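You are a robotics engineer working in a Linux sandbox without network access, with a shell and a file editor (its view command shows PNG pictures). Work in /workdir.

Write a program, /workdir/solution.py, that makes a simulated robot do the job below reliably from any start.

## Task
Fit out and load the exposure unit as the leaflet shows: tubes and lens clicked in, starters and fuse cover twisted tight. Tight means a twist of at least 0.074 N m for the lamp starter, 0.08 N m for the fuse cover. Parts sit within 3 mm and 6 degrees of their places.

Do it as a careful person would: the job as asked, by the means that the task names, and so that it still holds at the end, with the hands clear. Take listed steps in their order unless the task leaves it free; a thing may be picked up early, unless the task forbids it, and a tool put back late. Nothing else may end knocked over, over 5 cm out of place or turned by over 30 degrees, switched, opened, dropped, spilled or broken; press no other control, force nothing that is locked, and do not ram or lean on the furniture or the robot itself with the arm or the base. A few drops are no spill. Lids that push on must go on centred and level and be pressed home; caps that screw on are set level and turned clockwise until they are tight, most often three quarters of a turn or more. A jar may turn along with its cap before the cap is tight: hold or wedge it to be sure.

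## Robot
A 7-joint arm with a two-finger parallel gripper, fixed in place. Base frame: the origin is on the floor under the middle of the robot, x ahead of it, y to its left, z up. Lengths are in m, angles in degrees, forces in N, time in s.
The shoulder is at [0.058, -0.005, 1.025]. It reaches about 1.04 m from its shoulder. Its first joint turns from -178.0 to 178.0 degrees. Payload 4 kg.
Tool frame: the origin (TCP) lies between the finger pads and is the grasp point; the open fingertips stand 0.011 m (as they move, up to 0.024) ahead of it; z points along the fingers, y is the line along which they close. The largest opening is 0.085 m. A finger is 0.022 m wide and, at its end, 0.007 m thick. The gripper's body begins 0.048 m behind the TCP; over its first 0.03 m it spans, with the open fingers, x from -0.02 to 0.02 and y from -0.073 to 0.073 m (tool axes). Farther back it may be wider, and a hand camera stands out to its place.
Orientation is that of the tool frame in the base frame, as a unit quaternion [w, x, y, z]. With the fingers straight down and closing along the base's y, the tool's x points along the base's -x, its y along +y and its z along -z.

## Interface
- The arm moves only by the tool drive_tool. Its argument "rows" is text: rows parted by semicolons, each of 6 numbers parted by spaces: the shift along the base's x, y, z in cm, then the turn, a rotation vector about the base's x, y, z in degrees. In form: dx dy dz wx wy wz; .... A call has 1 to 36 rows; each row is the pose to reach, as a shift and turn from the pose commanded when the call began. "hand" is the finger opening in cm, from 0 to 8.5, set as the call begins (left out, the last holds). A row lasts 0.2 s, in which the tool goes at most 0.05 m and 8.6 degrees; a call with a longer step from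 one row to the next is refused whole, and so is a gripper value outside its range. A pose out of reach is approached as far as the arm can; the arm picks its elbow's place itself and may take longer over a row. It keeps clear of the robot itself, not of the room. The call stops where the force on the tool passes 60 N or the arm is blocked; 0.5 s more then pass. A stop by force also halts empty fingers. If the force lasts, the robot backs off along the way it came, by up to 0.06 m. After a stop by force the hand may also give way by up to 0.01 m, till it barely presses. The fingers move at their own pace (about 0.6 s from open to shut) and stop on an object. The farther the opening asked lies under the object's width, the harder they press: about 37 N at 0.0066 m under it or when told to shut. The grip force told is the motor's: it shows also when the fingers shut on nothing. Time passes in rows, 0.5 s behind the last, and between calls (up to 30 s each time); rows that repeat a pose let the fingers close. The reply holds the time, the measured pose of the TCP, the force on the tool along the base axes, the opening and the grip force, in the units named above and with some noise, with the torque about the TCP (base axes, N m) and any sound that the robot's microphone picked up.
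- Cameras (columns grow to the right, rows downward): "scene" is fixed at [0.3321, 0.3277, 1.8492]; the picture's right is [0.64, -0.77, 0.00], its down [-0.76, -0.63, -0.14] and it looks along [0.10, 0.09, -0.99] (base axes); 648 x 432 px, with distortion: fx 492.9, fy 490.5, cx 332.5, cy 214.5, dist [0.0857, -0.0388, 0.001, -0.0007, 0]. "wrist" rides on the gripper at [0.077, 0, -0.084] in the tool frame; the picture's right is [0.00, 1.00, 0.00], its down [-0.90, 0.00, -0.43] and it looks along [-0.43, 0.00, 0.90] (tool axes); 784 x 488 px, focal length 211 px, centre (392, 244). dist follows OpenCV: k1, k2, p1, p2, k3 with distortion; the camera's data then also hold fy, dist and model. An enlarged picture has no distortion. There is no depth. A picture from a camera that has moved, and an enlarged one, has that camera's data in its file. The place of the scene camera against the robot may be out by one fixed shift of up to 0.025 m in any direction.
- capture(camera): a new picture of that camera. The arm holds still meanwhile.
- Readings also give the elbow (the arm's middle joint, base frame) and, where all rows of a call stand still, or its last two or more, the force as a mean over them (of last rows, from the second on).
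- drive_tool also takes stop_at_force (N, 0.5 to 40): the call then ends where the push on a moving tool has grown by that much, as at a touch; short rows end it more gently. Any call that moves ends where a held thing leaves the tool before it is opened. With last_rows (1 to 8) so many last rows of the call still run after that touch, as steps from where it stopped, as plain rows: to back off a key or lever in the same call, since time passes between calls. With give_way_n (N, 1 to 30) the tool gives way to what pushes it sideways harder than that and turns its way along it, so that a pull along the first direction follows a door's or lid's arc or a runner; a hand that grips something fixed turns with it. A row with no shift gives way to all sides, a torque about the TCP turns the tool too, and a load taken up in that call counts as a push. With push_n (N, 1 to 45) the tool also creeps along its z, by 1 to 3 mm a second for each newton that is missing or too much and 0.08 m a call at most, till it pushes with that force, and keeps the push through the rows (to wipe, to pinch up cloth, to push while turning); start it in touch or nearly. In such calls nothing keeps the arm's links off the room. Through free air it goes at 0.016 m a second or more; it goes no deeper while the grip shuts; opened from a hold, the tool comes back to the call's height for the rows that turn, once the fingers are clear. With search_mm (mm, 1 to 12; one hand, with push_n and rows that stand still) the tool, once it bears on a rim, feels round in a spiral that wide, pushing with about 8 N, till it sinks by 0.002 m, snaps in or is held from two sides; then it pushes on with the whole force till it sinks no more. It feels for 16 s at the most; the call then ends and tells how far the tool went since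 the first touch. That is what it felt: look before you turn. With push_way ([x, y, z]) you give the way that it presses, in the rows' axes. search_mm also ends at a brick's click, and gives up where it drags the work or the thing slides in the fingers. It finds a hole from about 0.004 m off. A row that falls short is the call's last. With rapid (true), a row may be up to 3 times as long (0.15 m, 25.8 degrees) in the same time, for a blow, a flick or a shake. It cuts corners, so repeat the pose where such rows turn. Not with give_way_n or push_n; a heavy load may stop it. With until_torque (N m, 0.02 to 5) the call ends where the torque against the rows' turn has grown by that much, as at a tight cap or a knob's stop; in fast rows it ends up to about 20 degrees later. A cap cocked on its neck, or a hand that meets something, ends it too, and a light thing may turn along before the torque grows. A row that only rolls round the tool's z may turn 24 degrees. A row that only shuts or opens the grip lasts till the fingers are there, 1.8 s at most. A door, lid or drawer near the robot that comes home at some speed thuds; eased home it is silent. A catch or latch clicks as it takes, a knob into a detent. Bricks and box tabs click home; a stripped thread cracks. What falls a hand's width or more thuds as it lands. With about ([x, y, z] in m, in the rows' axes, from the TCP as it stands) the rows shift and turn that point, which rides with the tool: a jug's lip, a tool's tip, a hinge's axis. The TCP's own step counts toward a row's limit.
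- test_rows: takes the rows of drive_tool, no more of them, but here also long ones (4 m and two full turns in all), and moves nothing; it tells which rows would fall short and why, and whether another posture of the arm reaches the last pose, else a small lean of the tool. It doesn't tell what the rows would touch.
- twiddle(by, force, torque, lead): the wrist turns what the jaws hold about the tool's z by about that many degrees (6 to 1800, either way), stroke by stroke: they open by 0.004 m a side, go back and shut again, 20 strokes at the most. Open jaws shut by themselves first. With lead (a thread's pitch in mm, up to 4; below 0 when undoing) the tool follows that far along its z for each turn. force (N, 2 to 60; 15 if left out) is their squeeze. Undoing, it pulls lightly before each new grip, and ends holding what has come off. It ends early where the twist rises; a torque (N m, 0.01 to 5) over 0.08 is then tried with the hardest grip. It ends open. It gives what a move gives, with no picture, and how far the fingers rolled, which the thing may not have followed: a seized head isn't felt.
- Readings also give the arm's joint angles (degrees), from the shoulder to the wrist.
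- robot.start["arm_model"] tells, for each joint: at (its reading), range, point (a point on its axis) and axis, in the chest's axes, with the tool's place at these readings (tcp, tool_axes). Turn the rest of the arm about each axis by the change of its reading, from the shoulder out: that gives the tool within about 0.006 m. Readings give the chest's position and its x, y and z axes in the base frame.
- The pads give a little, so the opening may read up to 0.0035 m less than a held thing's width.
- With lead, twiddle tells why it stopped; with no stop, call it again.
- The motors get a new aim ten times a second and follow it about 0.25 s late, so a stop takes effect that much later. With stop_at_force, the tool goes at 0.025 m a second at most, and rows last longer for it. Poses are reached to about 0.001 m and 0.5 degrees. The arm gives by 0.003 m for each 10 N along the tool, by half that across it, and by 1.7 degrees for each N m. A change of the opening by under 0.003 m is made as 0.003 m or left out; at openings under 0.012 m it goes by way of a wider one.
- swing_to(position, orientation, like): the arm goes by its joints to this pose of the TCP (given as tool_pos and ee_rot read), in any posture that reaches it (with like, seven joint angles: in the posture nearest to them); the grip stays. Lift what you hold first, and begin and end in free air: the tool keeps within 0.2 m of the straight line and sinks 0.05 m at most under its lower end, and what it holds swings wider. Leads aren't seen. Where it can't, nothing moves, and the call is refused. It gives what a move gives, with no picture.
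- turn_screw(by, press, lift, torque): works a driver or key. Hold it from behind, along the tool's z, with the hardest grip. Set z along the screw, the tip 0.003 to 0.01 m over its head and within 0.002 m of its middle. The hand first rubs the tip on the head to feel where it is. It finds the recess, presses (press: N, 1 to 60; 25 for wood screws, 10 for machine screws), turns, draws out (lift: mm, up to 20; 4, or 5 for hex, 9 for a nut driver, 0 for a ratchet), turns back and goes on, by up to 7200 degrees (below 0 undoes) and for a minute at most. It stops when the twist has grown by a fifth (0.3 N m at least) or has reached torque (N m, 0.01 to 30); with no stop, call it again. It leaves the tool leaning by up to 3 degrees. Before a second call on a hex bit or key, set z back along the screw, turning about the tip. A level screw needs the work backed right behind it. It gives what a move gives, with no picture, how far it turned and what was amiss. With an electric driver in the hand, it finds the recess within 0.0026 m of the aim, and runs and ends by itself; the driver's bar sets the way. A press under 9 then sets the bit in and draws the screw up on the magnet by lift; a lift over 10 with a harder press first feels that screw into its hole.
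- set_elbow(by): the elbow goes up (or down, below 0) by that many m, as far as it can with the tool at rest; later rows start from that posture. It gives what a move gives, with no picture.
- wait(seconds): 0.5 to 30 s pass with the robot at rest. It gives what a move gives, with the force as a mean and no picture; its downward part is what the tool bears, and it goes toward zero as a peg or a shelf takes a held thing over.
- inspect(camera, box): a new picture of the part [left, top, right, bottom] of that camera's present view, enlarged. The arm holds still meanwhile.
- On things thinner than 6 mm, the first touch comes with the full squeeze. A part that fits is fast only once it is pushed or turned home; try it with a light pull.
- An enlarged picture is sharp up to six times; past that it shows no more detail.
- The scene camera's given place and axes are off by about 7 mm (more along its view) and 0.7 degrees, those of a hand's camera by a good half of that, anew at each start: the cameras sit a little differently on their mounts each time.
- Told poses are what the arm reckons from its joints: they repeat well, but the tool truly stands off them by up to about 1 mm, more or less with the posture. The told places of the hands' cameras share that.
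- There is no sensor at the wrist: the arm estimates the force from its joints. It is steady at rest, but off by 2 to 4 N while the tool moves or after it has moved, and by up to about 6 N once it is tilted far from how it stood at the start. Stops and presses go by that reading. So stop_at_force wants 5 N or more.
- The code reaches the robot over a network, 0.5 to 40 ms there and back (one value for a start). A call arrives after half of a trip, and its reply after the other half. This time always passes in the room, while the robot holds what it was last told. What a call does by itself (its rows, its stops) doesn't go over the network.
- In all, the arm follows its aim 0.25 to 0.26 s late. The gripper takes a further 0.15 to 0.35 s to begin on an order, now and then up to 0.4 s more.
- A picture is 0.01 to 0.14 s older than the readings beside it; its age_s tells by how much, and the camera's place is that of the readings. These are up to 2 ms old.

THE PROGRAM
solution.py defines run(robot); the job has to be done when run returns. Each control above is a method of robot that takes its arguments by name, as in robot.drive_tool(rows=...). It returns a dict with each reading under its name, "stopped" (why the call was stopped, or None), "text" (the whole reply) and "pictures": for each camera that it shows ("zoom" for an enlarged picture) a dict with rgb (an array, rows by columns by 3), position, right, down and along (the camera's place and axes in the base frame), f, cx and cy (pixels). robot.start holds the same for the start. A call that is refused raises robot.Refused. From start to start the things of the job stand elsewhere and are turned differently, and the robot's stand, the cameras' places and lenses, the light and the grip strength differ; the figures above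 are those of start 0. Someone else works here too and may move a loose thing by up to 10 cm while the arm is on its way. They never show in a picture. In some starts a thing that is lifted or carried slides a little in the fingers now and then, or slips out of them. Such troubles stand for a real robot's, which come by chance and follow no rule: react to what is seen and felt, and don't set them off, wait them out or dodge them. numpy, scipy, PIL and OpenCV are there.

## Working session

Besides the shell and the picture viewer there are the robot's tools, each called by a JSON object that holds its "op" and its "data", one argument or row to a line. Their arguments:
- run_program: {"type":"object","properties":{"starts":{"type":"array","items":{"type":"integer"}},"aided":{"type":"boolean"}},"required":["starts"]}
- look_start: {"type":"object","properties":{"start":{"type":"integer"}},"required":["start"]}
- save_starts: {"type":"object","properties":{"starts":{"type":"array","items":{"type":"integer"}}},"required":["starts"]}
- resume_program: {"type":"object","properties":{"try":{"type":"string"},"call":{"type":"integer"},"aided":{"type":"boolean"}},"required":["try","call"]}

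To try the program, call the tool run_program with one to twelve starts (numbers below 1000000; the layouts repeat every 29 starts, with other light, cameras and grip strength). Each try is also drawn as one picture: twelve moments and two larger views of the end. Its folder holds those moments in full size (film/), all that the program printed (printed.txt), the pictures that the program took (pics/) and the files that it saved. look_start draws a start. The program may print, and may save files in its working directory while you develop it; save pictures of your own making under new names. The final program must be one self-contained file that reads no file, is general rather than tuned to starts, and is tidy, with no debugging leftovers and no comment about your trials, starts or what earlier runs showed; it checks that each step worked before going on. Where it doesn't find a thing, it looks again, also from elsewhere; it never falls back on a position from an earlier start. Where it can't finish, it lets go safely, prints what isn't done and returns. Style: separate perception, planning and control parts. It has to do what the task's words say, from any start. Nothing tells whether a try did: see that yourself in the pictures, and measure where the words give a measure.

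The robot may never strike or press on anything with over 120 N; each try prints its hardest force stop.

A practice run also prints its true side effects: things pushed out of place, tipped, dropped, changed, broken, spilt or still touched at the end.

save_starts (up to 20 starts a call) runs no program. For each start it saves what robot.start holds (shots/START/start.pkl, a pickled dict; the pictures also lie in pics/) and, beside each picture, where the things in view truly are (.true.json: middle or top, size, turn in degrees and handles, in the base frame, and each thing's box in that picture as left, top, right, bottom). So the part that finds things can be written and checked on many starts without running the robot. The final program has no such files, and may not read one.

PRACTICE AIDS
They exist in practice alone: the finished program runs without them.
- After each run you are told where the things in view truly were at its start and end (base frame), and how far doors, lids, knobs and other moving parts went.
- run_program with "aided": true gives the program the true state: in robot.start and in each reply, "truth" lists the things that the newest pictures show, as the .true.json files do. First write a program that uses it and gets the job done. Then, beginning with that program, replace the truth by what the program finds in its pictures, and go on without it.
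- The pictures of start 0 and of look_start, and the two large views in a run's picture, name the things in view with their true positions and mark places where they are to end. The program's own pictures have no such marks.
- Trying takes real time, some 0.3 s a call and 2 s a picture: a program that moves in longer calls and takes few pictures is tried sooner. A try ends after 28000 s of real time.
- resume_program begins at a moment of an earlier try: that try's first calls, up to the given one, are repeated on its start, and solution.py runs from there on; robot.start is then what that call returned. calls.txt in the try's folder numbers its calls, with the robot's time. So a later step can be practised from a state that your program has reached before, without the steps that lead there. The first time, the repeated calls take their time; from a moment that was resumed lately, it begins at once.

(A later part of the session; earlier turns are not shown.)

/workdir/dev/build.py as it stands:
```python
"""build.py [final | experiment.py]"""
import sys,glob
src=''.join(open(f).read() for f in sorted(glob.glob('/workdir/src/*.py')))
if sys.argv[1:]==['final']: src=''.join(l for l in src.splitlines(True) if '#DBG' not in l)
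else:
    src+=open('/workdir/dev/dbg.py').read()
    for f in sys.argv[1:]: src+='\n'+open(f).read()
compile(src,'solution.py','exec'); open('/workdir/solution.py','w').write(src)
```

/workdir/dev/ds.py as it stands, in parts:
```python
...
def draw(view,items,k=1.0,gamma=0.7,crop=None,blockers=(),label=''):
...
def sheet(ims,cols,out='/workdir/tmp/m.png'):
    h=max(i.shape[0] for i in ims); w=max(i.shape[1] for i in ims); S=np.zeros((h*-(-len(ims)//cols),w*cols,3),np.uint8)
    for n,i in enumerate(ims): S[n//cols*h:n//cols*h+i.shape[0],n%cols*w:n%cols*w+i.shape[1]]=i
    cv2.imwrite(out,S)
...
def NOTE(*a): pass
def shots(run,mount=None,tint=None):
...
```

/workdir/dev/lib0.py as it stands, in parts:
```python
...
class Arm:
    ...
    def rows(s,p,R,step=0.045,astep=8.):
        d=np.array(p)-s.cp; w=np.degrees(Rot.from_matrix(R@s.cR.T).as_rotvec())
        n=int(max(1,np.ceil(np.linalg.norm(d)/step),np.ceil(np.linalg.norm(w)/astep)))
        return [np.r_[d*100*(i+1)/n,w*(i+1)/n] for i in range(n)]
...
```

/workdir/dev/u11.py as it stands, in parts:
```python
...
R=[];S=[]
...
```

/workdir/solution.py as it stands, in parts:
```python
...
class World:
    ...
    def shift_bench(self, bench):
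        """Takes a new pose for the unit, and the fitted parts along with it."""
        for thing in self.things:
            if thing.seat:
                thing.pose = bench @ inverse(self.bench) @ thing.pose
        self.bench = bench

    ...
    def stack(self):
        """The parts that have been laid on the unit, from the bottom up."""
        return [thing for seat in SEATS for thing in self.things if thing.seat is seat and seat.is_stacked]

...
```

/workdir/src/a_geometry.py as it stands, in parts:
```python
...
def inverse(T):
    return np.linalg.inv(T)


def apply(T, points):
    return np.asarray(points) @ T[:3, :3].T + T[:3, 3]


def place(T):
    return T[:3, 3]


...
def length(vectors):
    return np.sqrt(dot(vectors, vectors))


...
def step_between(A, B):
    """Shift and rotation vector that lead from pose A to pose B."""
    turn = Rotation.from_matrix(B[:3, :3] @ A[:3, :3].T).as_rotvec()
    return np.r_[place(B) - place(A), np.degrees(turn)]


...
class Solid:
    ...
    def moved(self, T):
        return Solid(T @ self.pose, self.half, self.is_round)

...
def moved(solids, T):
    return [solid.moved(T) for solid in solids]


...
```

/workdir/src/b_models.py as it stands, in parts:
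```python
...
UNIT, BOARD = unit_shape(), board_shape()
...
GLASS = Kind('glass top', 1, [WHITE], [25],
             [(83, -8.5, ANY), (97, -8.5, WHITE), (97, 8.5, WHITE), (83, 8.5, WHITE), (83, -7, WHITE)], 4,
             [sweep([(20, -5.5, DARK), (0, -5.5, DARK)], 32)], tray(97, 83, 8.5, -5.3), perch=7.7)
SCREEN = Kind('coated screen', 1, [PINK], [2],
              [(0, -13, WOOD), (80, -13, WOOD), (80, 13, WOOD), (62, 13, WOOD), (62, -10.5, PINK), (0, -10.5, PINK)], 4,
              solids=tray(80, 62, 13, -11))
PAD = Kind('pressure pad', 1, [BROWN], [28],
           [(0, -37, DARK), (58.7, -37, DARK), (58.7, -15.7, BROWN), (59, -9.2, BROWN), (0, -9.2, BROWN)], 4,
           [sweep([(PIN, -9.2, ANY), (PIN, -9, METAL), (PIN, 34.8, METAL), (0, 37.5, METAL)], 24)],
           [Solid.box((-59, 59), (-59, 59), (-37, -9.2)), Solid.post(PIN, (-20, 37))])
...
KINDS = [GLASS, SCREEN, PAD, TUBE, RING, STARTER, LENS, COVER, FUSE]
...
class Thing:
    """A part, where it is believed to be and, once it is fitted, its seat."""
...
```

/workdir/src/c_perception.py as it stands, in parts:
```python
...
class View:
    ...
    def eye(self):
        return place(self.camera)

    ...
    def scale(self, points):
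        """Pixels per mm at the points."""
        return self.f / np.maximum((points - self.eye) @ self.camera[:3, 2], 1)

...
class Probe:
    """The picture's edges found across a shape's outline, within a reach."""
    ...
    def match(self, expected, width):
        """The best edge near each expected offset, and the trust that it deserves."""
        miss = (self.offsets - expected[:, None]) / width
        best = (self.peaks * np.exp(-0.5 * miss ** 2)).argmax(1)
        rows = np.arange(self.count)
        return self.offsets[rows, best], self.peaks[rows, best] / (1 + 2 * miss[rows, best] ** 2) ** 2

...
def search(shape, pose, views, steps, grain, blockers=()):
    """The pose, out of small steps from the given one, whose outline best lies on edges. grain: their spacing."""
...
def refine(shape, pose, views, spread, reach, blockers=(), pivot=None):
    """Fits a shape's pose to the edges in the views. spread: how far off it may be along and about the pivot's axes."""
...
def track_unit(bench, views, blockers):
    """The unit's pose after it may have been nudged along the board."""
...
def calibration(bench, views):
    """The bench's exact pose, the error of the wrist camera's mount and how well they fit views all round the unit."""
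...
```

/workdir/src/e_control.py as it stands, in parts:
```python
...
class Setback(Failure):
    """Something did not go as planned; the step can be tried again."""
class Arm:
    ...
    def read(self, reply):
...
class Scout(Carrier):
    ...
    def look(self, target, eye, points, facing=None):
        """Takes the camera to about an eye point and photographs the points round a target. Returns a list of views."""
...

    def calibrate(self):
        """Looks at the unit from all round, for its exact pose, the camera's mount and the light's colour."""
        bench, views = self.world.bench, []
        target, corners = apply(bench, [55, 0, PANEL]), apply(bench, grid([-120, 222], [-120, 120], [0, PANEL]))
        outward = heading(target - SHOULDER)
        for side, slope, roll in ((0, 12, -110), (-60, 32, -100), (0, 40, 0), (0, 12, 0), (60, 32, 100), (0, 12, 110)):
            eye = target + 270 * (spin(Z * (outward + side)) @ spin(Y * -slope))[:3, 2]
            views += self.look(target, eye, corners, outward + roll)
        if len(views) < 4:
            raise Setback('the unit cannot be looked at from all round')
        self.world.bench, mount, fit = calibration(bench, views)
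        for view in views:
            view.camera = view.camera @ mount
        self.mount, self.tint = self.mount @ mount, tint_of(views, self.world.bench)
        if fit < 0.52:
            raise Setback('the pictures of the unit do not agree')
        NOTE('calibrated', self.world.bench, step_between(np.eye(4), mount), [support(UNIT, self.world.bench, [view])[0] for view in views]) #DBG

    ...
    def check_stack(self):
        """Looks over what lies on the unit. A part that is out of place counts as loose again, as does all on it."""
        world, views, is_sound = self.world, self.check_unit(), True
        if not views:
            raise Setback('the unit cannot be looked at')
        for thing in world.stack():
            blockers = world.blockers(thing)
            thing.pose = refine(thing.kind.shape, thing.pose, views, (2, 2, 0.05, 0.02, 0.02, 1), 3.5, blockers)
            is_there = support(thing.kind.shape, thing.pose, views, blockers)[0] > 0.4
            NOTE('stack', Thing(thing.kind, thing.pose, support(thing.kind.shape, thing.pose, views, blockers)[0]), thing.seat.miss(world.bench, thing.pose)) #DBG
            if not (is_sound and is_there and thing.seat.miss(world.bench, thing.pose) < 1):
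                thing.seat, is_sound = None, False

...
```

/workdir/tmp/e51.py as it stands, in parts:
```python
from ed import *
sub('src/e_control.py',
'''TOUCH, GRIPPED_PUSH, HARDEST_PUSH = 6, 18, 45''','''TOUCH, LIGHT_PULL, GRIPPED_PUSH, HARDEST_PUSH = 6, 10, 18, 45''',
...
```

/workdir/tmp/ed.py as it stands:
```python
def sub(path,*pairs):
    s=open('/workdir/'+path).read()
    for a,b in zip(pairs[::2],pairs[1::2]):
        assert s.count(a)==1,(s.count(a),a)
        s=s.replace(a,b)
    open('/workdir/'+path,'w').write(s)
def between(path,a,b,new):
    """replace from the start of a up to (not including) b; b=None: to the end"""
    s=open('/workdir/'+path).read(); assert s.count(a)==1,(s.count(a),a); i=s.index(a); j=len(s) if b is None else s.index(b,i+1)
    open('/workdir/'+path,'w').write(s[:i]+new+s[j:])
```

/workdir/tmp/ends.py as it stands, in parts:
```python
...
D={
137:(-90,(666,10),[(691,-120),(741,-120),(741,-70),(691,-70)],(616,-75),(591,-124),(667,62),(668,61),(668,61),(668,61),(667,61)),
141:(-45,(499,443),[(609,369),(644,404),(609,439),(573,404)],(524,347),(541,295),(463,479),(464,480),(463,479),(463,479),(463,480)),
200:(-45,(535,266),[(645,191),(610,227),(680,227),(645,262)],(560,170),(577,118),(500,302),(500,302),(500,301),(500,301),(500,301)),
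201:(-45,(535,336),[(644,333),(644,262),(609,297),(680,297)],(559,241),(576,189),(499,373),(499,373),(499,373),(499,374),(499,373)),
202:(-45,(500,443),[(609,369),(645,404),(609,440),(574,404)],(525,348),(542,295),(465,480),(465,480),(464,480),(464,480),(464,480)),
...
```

```bash
cd /workdir/dev; export OMP_NUM_THREADS=1 OPENBLAS_NUM_THREADS=1; cat > t91.py <<'E'
from ds import *
import re,collections
K={k.name:k for k in KINDS}
G=collections.defaultdict(list)
for s in (137,141,200,201,202,203,204,205,206,207):
    run='032_start%d'%s; V=shots(run); L=open('/workdir/runs/%s/log.txt'%run).read().split('\n')
    i=next(k for k,l in enumerate(L) if 'SEAT glass' in l)
    pics=[int(l.split()[-1]) for l in L[:i] if ' pic ' in l][-2:]
    views=[V[k] for k in pics]; e=views[1].e
    cal=[x for x in V.log if np.abs(x['mount']-np.eye(4)).max()>0][0]['bench']
    parts=[x for nm,T,f,h in e['things'] for x in Thing(K[nm],T).solids]
    T=track_unit(cal,views,parts); F=refine(UNIT,cal,views,(2,2,2,.3,.3,.5),1.5,parts)
    print(s,'tracked',place(inverse(cal)@T).round(2),'free',step_between(np.eye(4),inverse(cal)@F).round(2),'before',place(inverse(cal)@e['bench']).round(2))
    for v in views:
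        p=Probe(v,UNIT,cal,1.5,parts); off,tr=p.match(np.zeros(p.count),p.reach); P=apply(inverse(cal),p.points); sy=p.slope@cal[:3,1]
        for q,o,t,g,n in zip(P,off,tr,sy,length(p.slope)):
            if abs(g)>0.8*n:
                key=('ring',round(q[2],1),int(np.sign(g*0+1))) if q[0]>110 and abs(q[1])<100 else ('wall',round(q[1],1),round(q[2],1),'panel' if q[0]>106 else 'well')
                G[key].append((o/g,t))
for k,v in sorted(G.items(),key=str):
    v=np.array(v)
    if len(v)>60: print(k,len(v),'trust %.2f'%v[:,1].mean(),'dy %.2f'%((v[:,0]*v[:,1]).sum()/v[:,1].sum()))
E
python t91.py
```

```text
137 tracked [0.01 0.54 0.  ] free [ 0.21  0.48 -0.65 -0.05 -0.37 -0.13] before [0.13 0.22 0.  ]
141 tracked [-0.3   0.34  0.  ] free [-0.27  0.34 -0.47 -0.03 -0.08 -0.07] before [-0.52  0.81  0.  ]
200 tracked [ 0.65  0.57 -0.  ] free [ 0.74  0.53 -0.38 -0.08 -0.25 -0.14] before [ 0.65  0.28 -0.  ]
201 tracked [0.34 0.27 0.  ] free [ 0.41  0.14 -0.25 -0.22 -0.25 -0.18] before [-0.19  0.59  0.  ]
202 tracked [-0.1  1.  -0. ] free [-0.02  1.06  0.06  0.13 -0.19  0.01] before [-0.01  0.25 -0.  ]
203 tracked [0.2  0.13 0.  ] free [ 0.24  0.05 -0.01 -0.13 -0.05 -0.33] before [-0.22  0.11  0.  ]
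204 tracked [0.44 0.67 0.  ] free [ 0.47  0.67 -0.12  0.   -0.09 -0.01] before [0.05 0.52 0.  ]
205 tracked [0.16 1.04 0.  ] free [ 0.17  1.03 -0.21 -0.02 -0.02 -0.04] before [ 0.18  0.59 -0.  ]
206 tracked [0.16 0.42 0.  ] free [ 0.2   0.37 -0.52 -0.13 -0.14 -0.15] before [0.18 0.3  0.  ]
207 tracked [-0.    0.35  0.  ] free [ 0.12  0.22 -0.37 -0.22 -0.29 -0.09] before [-0.01  0.28  0.  ]
('ring', np.float64(48.0), 1) 271 trust 0.42 dy 0.40
('ring', np.float64(56.2), 1) 524 trust 0.48 dy 0.04
('wall', np.float64(-104.0), np.float64(48.0), 'panel') 323 trust 0.42 dy 0.21
('wall', np.float64(-104.0), np.float64(52.0), 'well') 1040 trust 0.44 dy 0.47
('wall', np.float64(-90.0), np.float64(48.0), 'well') 900 trust 0.34 dy 0.22
('wall', np.float64(-90.0), np.float64(7.0), 'well') 900 trust 0.33 dy 0.11
('wall', np.float64(-98.2), np.float64(48.0), 'well') 980 trust 0.40 dy 0.58
('wall', np.float64(104.0), np.float64(48.0), 'panel') 179 trust 0.35 dy 0.03
('wall', np.float64(104.0), np.float64(52.0), 'well') 208 trust 0.38 dy 0.04
('wall', np.float64(90.0), np.float64(48.0), 'well') 900 trust 0.41 dy 0.17
('wall', np.float64(90.0), np.float64(7.0), 'well') 900 trust 0.18 dy 0.07
('wall', np.float64(98.2), np.float64(48.0), 'well') 980 trust 0.35 dy 0.03
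```

```bash
cd /workdir/dev; export OMP_NUM_THREADS=1 OPENBLAS_NUM_THREADS=1; cat > t92.py <<'E'
from ds import *
K={k.name:k for k in KINDS}; ims=[]
for s in (205,202,137):
    run='032_start%d'%s; V=shots(run); L=open('/workdir/runs/%s/log.txt'%run).read().split('\n')
    i=next(k for k,l in enumerate(L) if 'SEAT glass' in l)
    v=V[[int(l.split()[-1]) for l in L[:i] if ' pic ' in l][-2]]
    cal=[x for x in V.log if np.abs(x['mount']-np.eye(4)).max()>0][0]['bench']
    print(s,apply(inverse(cal),v.eye),v.scale(place(cal)+48*Z))
    ims.append(draw(v,[(UNIT,cal)],380,0.6,(apply(cal,[40,0,48]),190)))
    for y in (-97,97): ims.append(draw(v,[(UNIT,cal)],380,0.6,(apply(cal,[70,y,48]),30)))
sheet(ims,3)
E
python t92.py
```

```text
205 [ -9.89 -90.44 310.22] 1.3269350302588643
202 [ -9.88 -89.38 309.46] 1.3074620381600348
137 [-10.25 -90.1  310.11] 1.20872757911279
```

View /workdir/tmp/m.png

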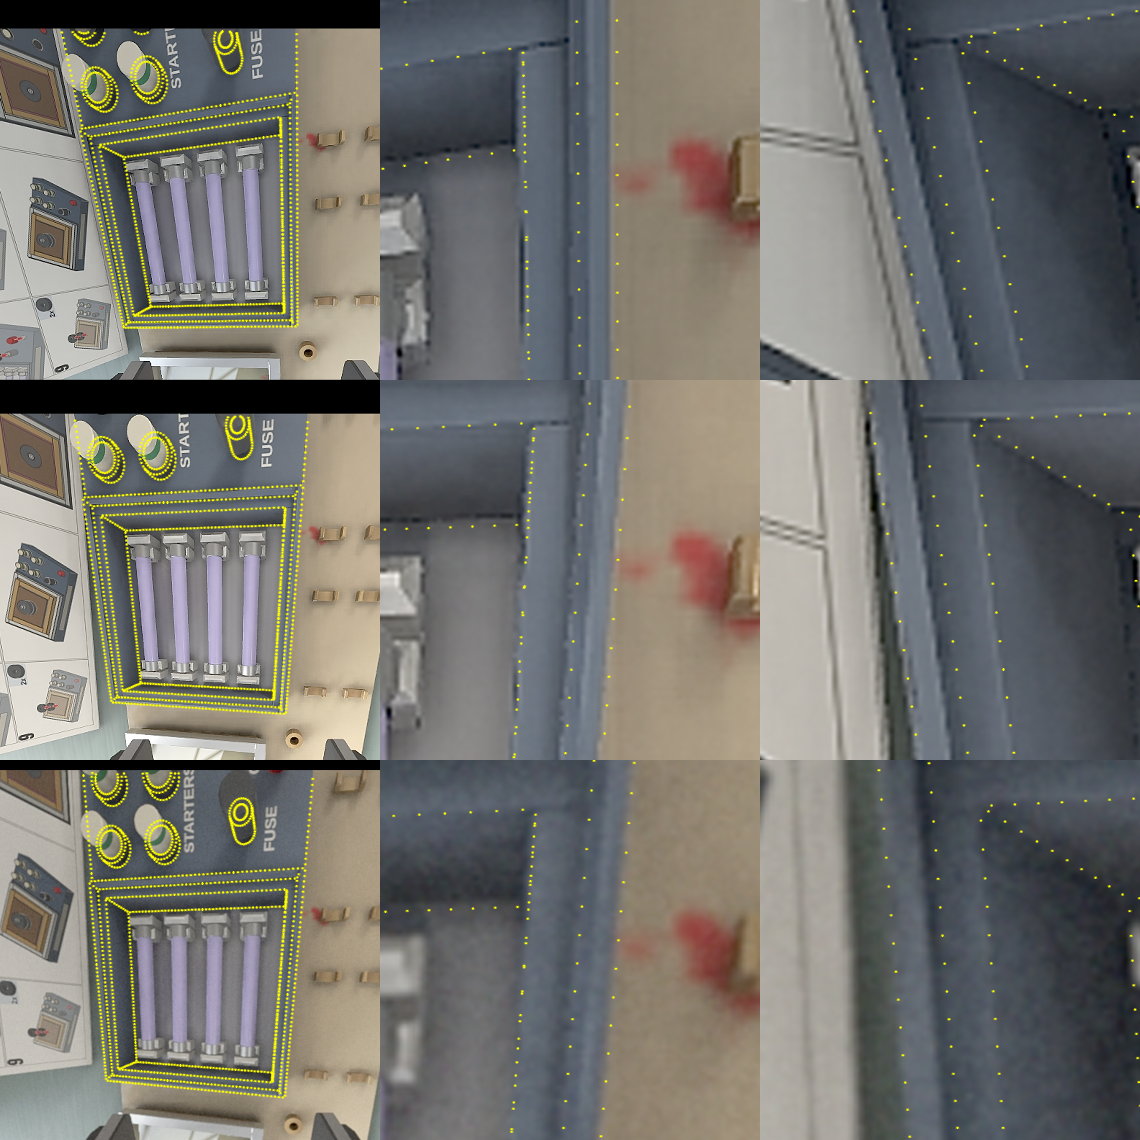

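```bash
cd /workdir/dev; export OMP_NUM_THREADS=1 OPENBLAS_NUM_THREADS=1; cat runs 2>/dev/null; cat ../runs/032_start205/pics/$(ls ../runs/032_start205/pics | grep zoom.json | sed -n 100p); echo; cat ../runs/032_start205/pics/000_wrist.json; echo; cat > t93.py <<'E'
from ds import *
import io,contextlib
with contextlib.redirect_stdout(io.StringIO()): exec(open('/workdir/tmp/ends.py').read())
K={k.name:k for k in KINDS}
off=float(sys.argv[1]); rows=[]
for s,(yaw,case,st,cov,lens,*stack) in list(D.items())[:10]:
    a=np.radians(yaw); R=np.array([[np.cos(a),-np.sin(a)],[np.sin(a),np.cos(a)]])
    o=(np.array(case)-R@[51,0]+4*(np.mean(st,0)-R@[156,50])+np.array(cov)-R@[136,-50]+np.array(lens)-R@[185,-75])/7
    tr=(np.array(stack)-o)@R
    run='032_start%d'%s; V0=shots(run); L=open('/workdir/runs/%s/log.txt'%run).read().split('\n')
    first=next(k for k,x in enumerate(V0.log) if np.abs(x['mount']-np.eye(4)).max()>0)
    def get(V,k):
        v=V[k]; v.centre=v.centre-off; return v
    views=[get(V0,k) for k in range(first-6,first)]
    cal,mount,fit=calibration(V0.log[first-1]['bench'],views)
    V=shots(run,mount)
    i=next(k for k,l in enumerate(L) if 'SEAT glass' in l)
    vs=[get(V,int(l.split()[-1])) for l in [l for l in L[:i] if ' pic ' in l][-2:]]
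    parts=[x for nm,T,f,h in vs[1].e['things'] for x in Thing(K[nm],T).solids]
    T=track_unit(cal,vs,parts)
    n=len(V.log); vs=[get(V,n-2),get(V,n-1)]; things=[Thing(K[nm],P) for nm,P,f,h in vs[1].e['things']]; r=[]
    for k,kind in enumerate((GLASS,SCREEN,PAD)):
        t=next(t for t in things if t.kind is kind); bl=moved(UNIT.solids,T)+[x for u in things if u is not t for x in u.solids]
        P=refine(kind.shape,t.pose,vs,(2,2,.05,.02,.02,1),3.5,bl); r+=list(place(inverse(T)@P)[:2]-tr[k])
    rows.append(np.r_[fit,(place(cal)[:2]-o)@R,cal[2,3]-752,place(inverse(cal)@T)[:2],r,views[0].f/211,vs[0].f/211])
print(off,'\n',np.mean(rows,0),'\n',np.std(rows,0))
E
(python t93.py 0 > ../tmp/o0.txt 2>&1 & python t93.py 0.5 > ../tmp/o1.txt 2>&1; wait); cat ../tmp/o0.txt ../tmp/o1.txt
```

```text
{"position": [0.631, 0.07, 0.9504], "right": [0.222, -0.9414, -0.2539], "down": [-0.7707, -0.3289, 0.5457], "along": [-0.5972, 0.0746, -0.7986], "f": 926.7, "cx": 513.6, "cy": 654.8, "age_s": 0.017}
{"position": [0.2608, 0.3766, 1.1315], "right": [0.0015, 1.0, 0.001], "down": [0.9023, -0.0017, 0.431], "along": [0.431, 0.0003, -0.9023], "f": 211.2, "cx": 392.0, "cy": 244.0, "age_s": 0.045}
0.0 
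 [ 0.77 -0.37 -0.22 -0.96  0.16  0.53  0.28 -0.75  0.13 -0.61 -0.14 -0.42  1.78  1.45] 
 [0.04 0.62 0.3  0.33 0.26 0.29 0.38 0.46 0.39 0.35 0.27 0.6  0.06 0.12]
0.5 
 [ 0.77 -0.38 -0.18 -1.    0.15  0.45  0.33 -0.74  0.19 -0.59 -0.11 -0.41  1.78  1.45] 
 [0.04 0.62 0.29 0.33 0.25 0.29 0.38 0.47 0.39 0.36 0.26 0.6  0.06 0.12]
```

```bash
cd /workdir; python - <<'E'
import re,glob,numpy as np,collections
G=collections.defaultdict(list)
for f in sorted(glob.glob('runs/03[012]_start*/log.txt')):
    yaw=None;k=None
    for l in open(f):
        if 'calibrated' in l: yaw=np.radians(float(re.search(r'yaw (\S+)',l).group(1)))
        if 'SEAT' in l: k=l.split()[4]
        if ' felt ' in l and k in('top','screen','pad','weight'):
            v=np.array(re.findall(r'\[([^\]]*)\]',l)[-1].split(),float); R=np.array([[np.cos(yaw),-np.sin(yaw)],[np.sin(yaw),np.cos(yaw)]]); G[k].append(v[:2]@R)
        if ' confirm ' in l and k in('top','screen','pad','weight'):
            G[k+' confirm'].append(np.array(re.findall(r'\[([^\]]*)\]',l)[1].split(),float)[:2])
for k,v in G.items(): print(k,len(v),np.median(v,0).round(2),np.std(np.clip(v,-2.5,2.5),0).round(2))
E
```

```text
top 30 [ 0.05 -0.1 ] [0.33 0.49]
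top confirm 30 [-0.15 -0.2 ] [0.3  0.49]
screen 32 [0.16 0.28] [0.37 0.32]
screen confirm 32 [0.05 0.15] [0.47 0.49]
pad 32 [-0.01  0.07] [0.37 0.34]
pad confirm 32 [-0.1 -0.1] [0.45 0.44]
weight 60 [-0.07  0.07] [0.27 0.32]
weight confirm 60 [-0.1  0.1] [0.73 0.67]
```

```bash
cd /workdir/tmp; cat > e53.py <<'E'
from ed import *
sub('src/e_control.py', '''    def calibrate(self):
        """Looks at the unit from all round, for its exact pose, the camera's mount and the light's colour."""
        bench, views''', '''    def views_round_unit(self):
        """Pictures of the unit from all round, over which the errors of single views even out."""
        bench, views''',
'''            views += self.look(target, eye, corners, outward + roll)
        if len(views) < 4:
            raise Setback('the unit cannot be looked at from all round')
        self.world.bench, mount, fit = calibration(bench, views)
''', '''            views += self.look(target, eye, corners, outward + roll)
        return views

    def calibrate(self):
        """Finds the unit's exact pose, the camera's mount and the light's colour."""
        views = self.views_round_unit()
        if len(views) < 4:
            raise Setback('the unit cannot be looked at from all round')
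        self.world.bench, mount, fit = calibration(self.world.bench, views)
''',
'''            raise Setback('the unit cannot be looked at')
        for thing in world.stack():
''', '''            raise Setback('the unit cannot be looked at')
        if not world.stack():
            old = world.bench #DBG
            world.shift_bench(track_unit(world.bench, self.views_round_unit(), world.parts()))
            NOTE('all round', step_between(np.eye(4), inverse(old) @ world.bench)[[0, 1, 5]], world.bench) #DBG
        for thing in world.stack():
''')
E
python e53.py; cd ..; python dev/build.py; grep -n "def check_stack" -A18 solution.py | head -24
```

```text
1760:    def check_stack(self):
1761-        """Looks over what lies on the unit. A part that is out of place counts as loose again, as does all on it."""
1762-        world, views, is_sound = self.world, self.check_unit(), True
1763-        if not views:
1764-            raise Setback('the unit cannot be looked at')
1765-        if not world.stack():
1766-            old = world.bench #DBG
1767-            world.shift_bench(track_unit(world.bench, self.views_round_unit(), world.parts()))
1768-            NOTE('all round', step_between(np.eye(4), inverse(old) @ world.bench)[[0, 1, 5]], world.bench) #DBG
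1769-        for thing in world.stack():
1770-            blockers = world.blockers(thing)
1771-            thing.pose = refine(thing.kind.shape, thing.pose, views, (2, 2, 0.05, 0.02, 0.02, 1), 3.5, blockers)
1772-            is_there = support(thing.kind.shape, thing.pose, views, blockers)[0] > 0.4
1773-            NOTE('stack', Thing(thing.kind, thing.pose, support(thing.kind.shape, thing.pose, views, blockers)[0]), thing.seat.miss(world.bench, thing.pose)) #DBG
1774-            if not (is_sound and is_there and thing.seat.miss(world.bench, thing.pose) < 1):
1775-                thing.seat, is_sound = None, False
1776-
1777-    def scan(self, region, height):
1778-        """Pictures that cover a region of the bench."""
```

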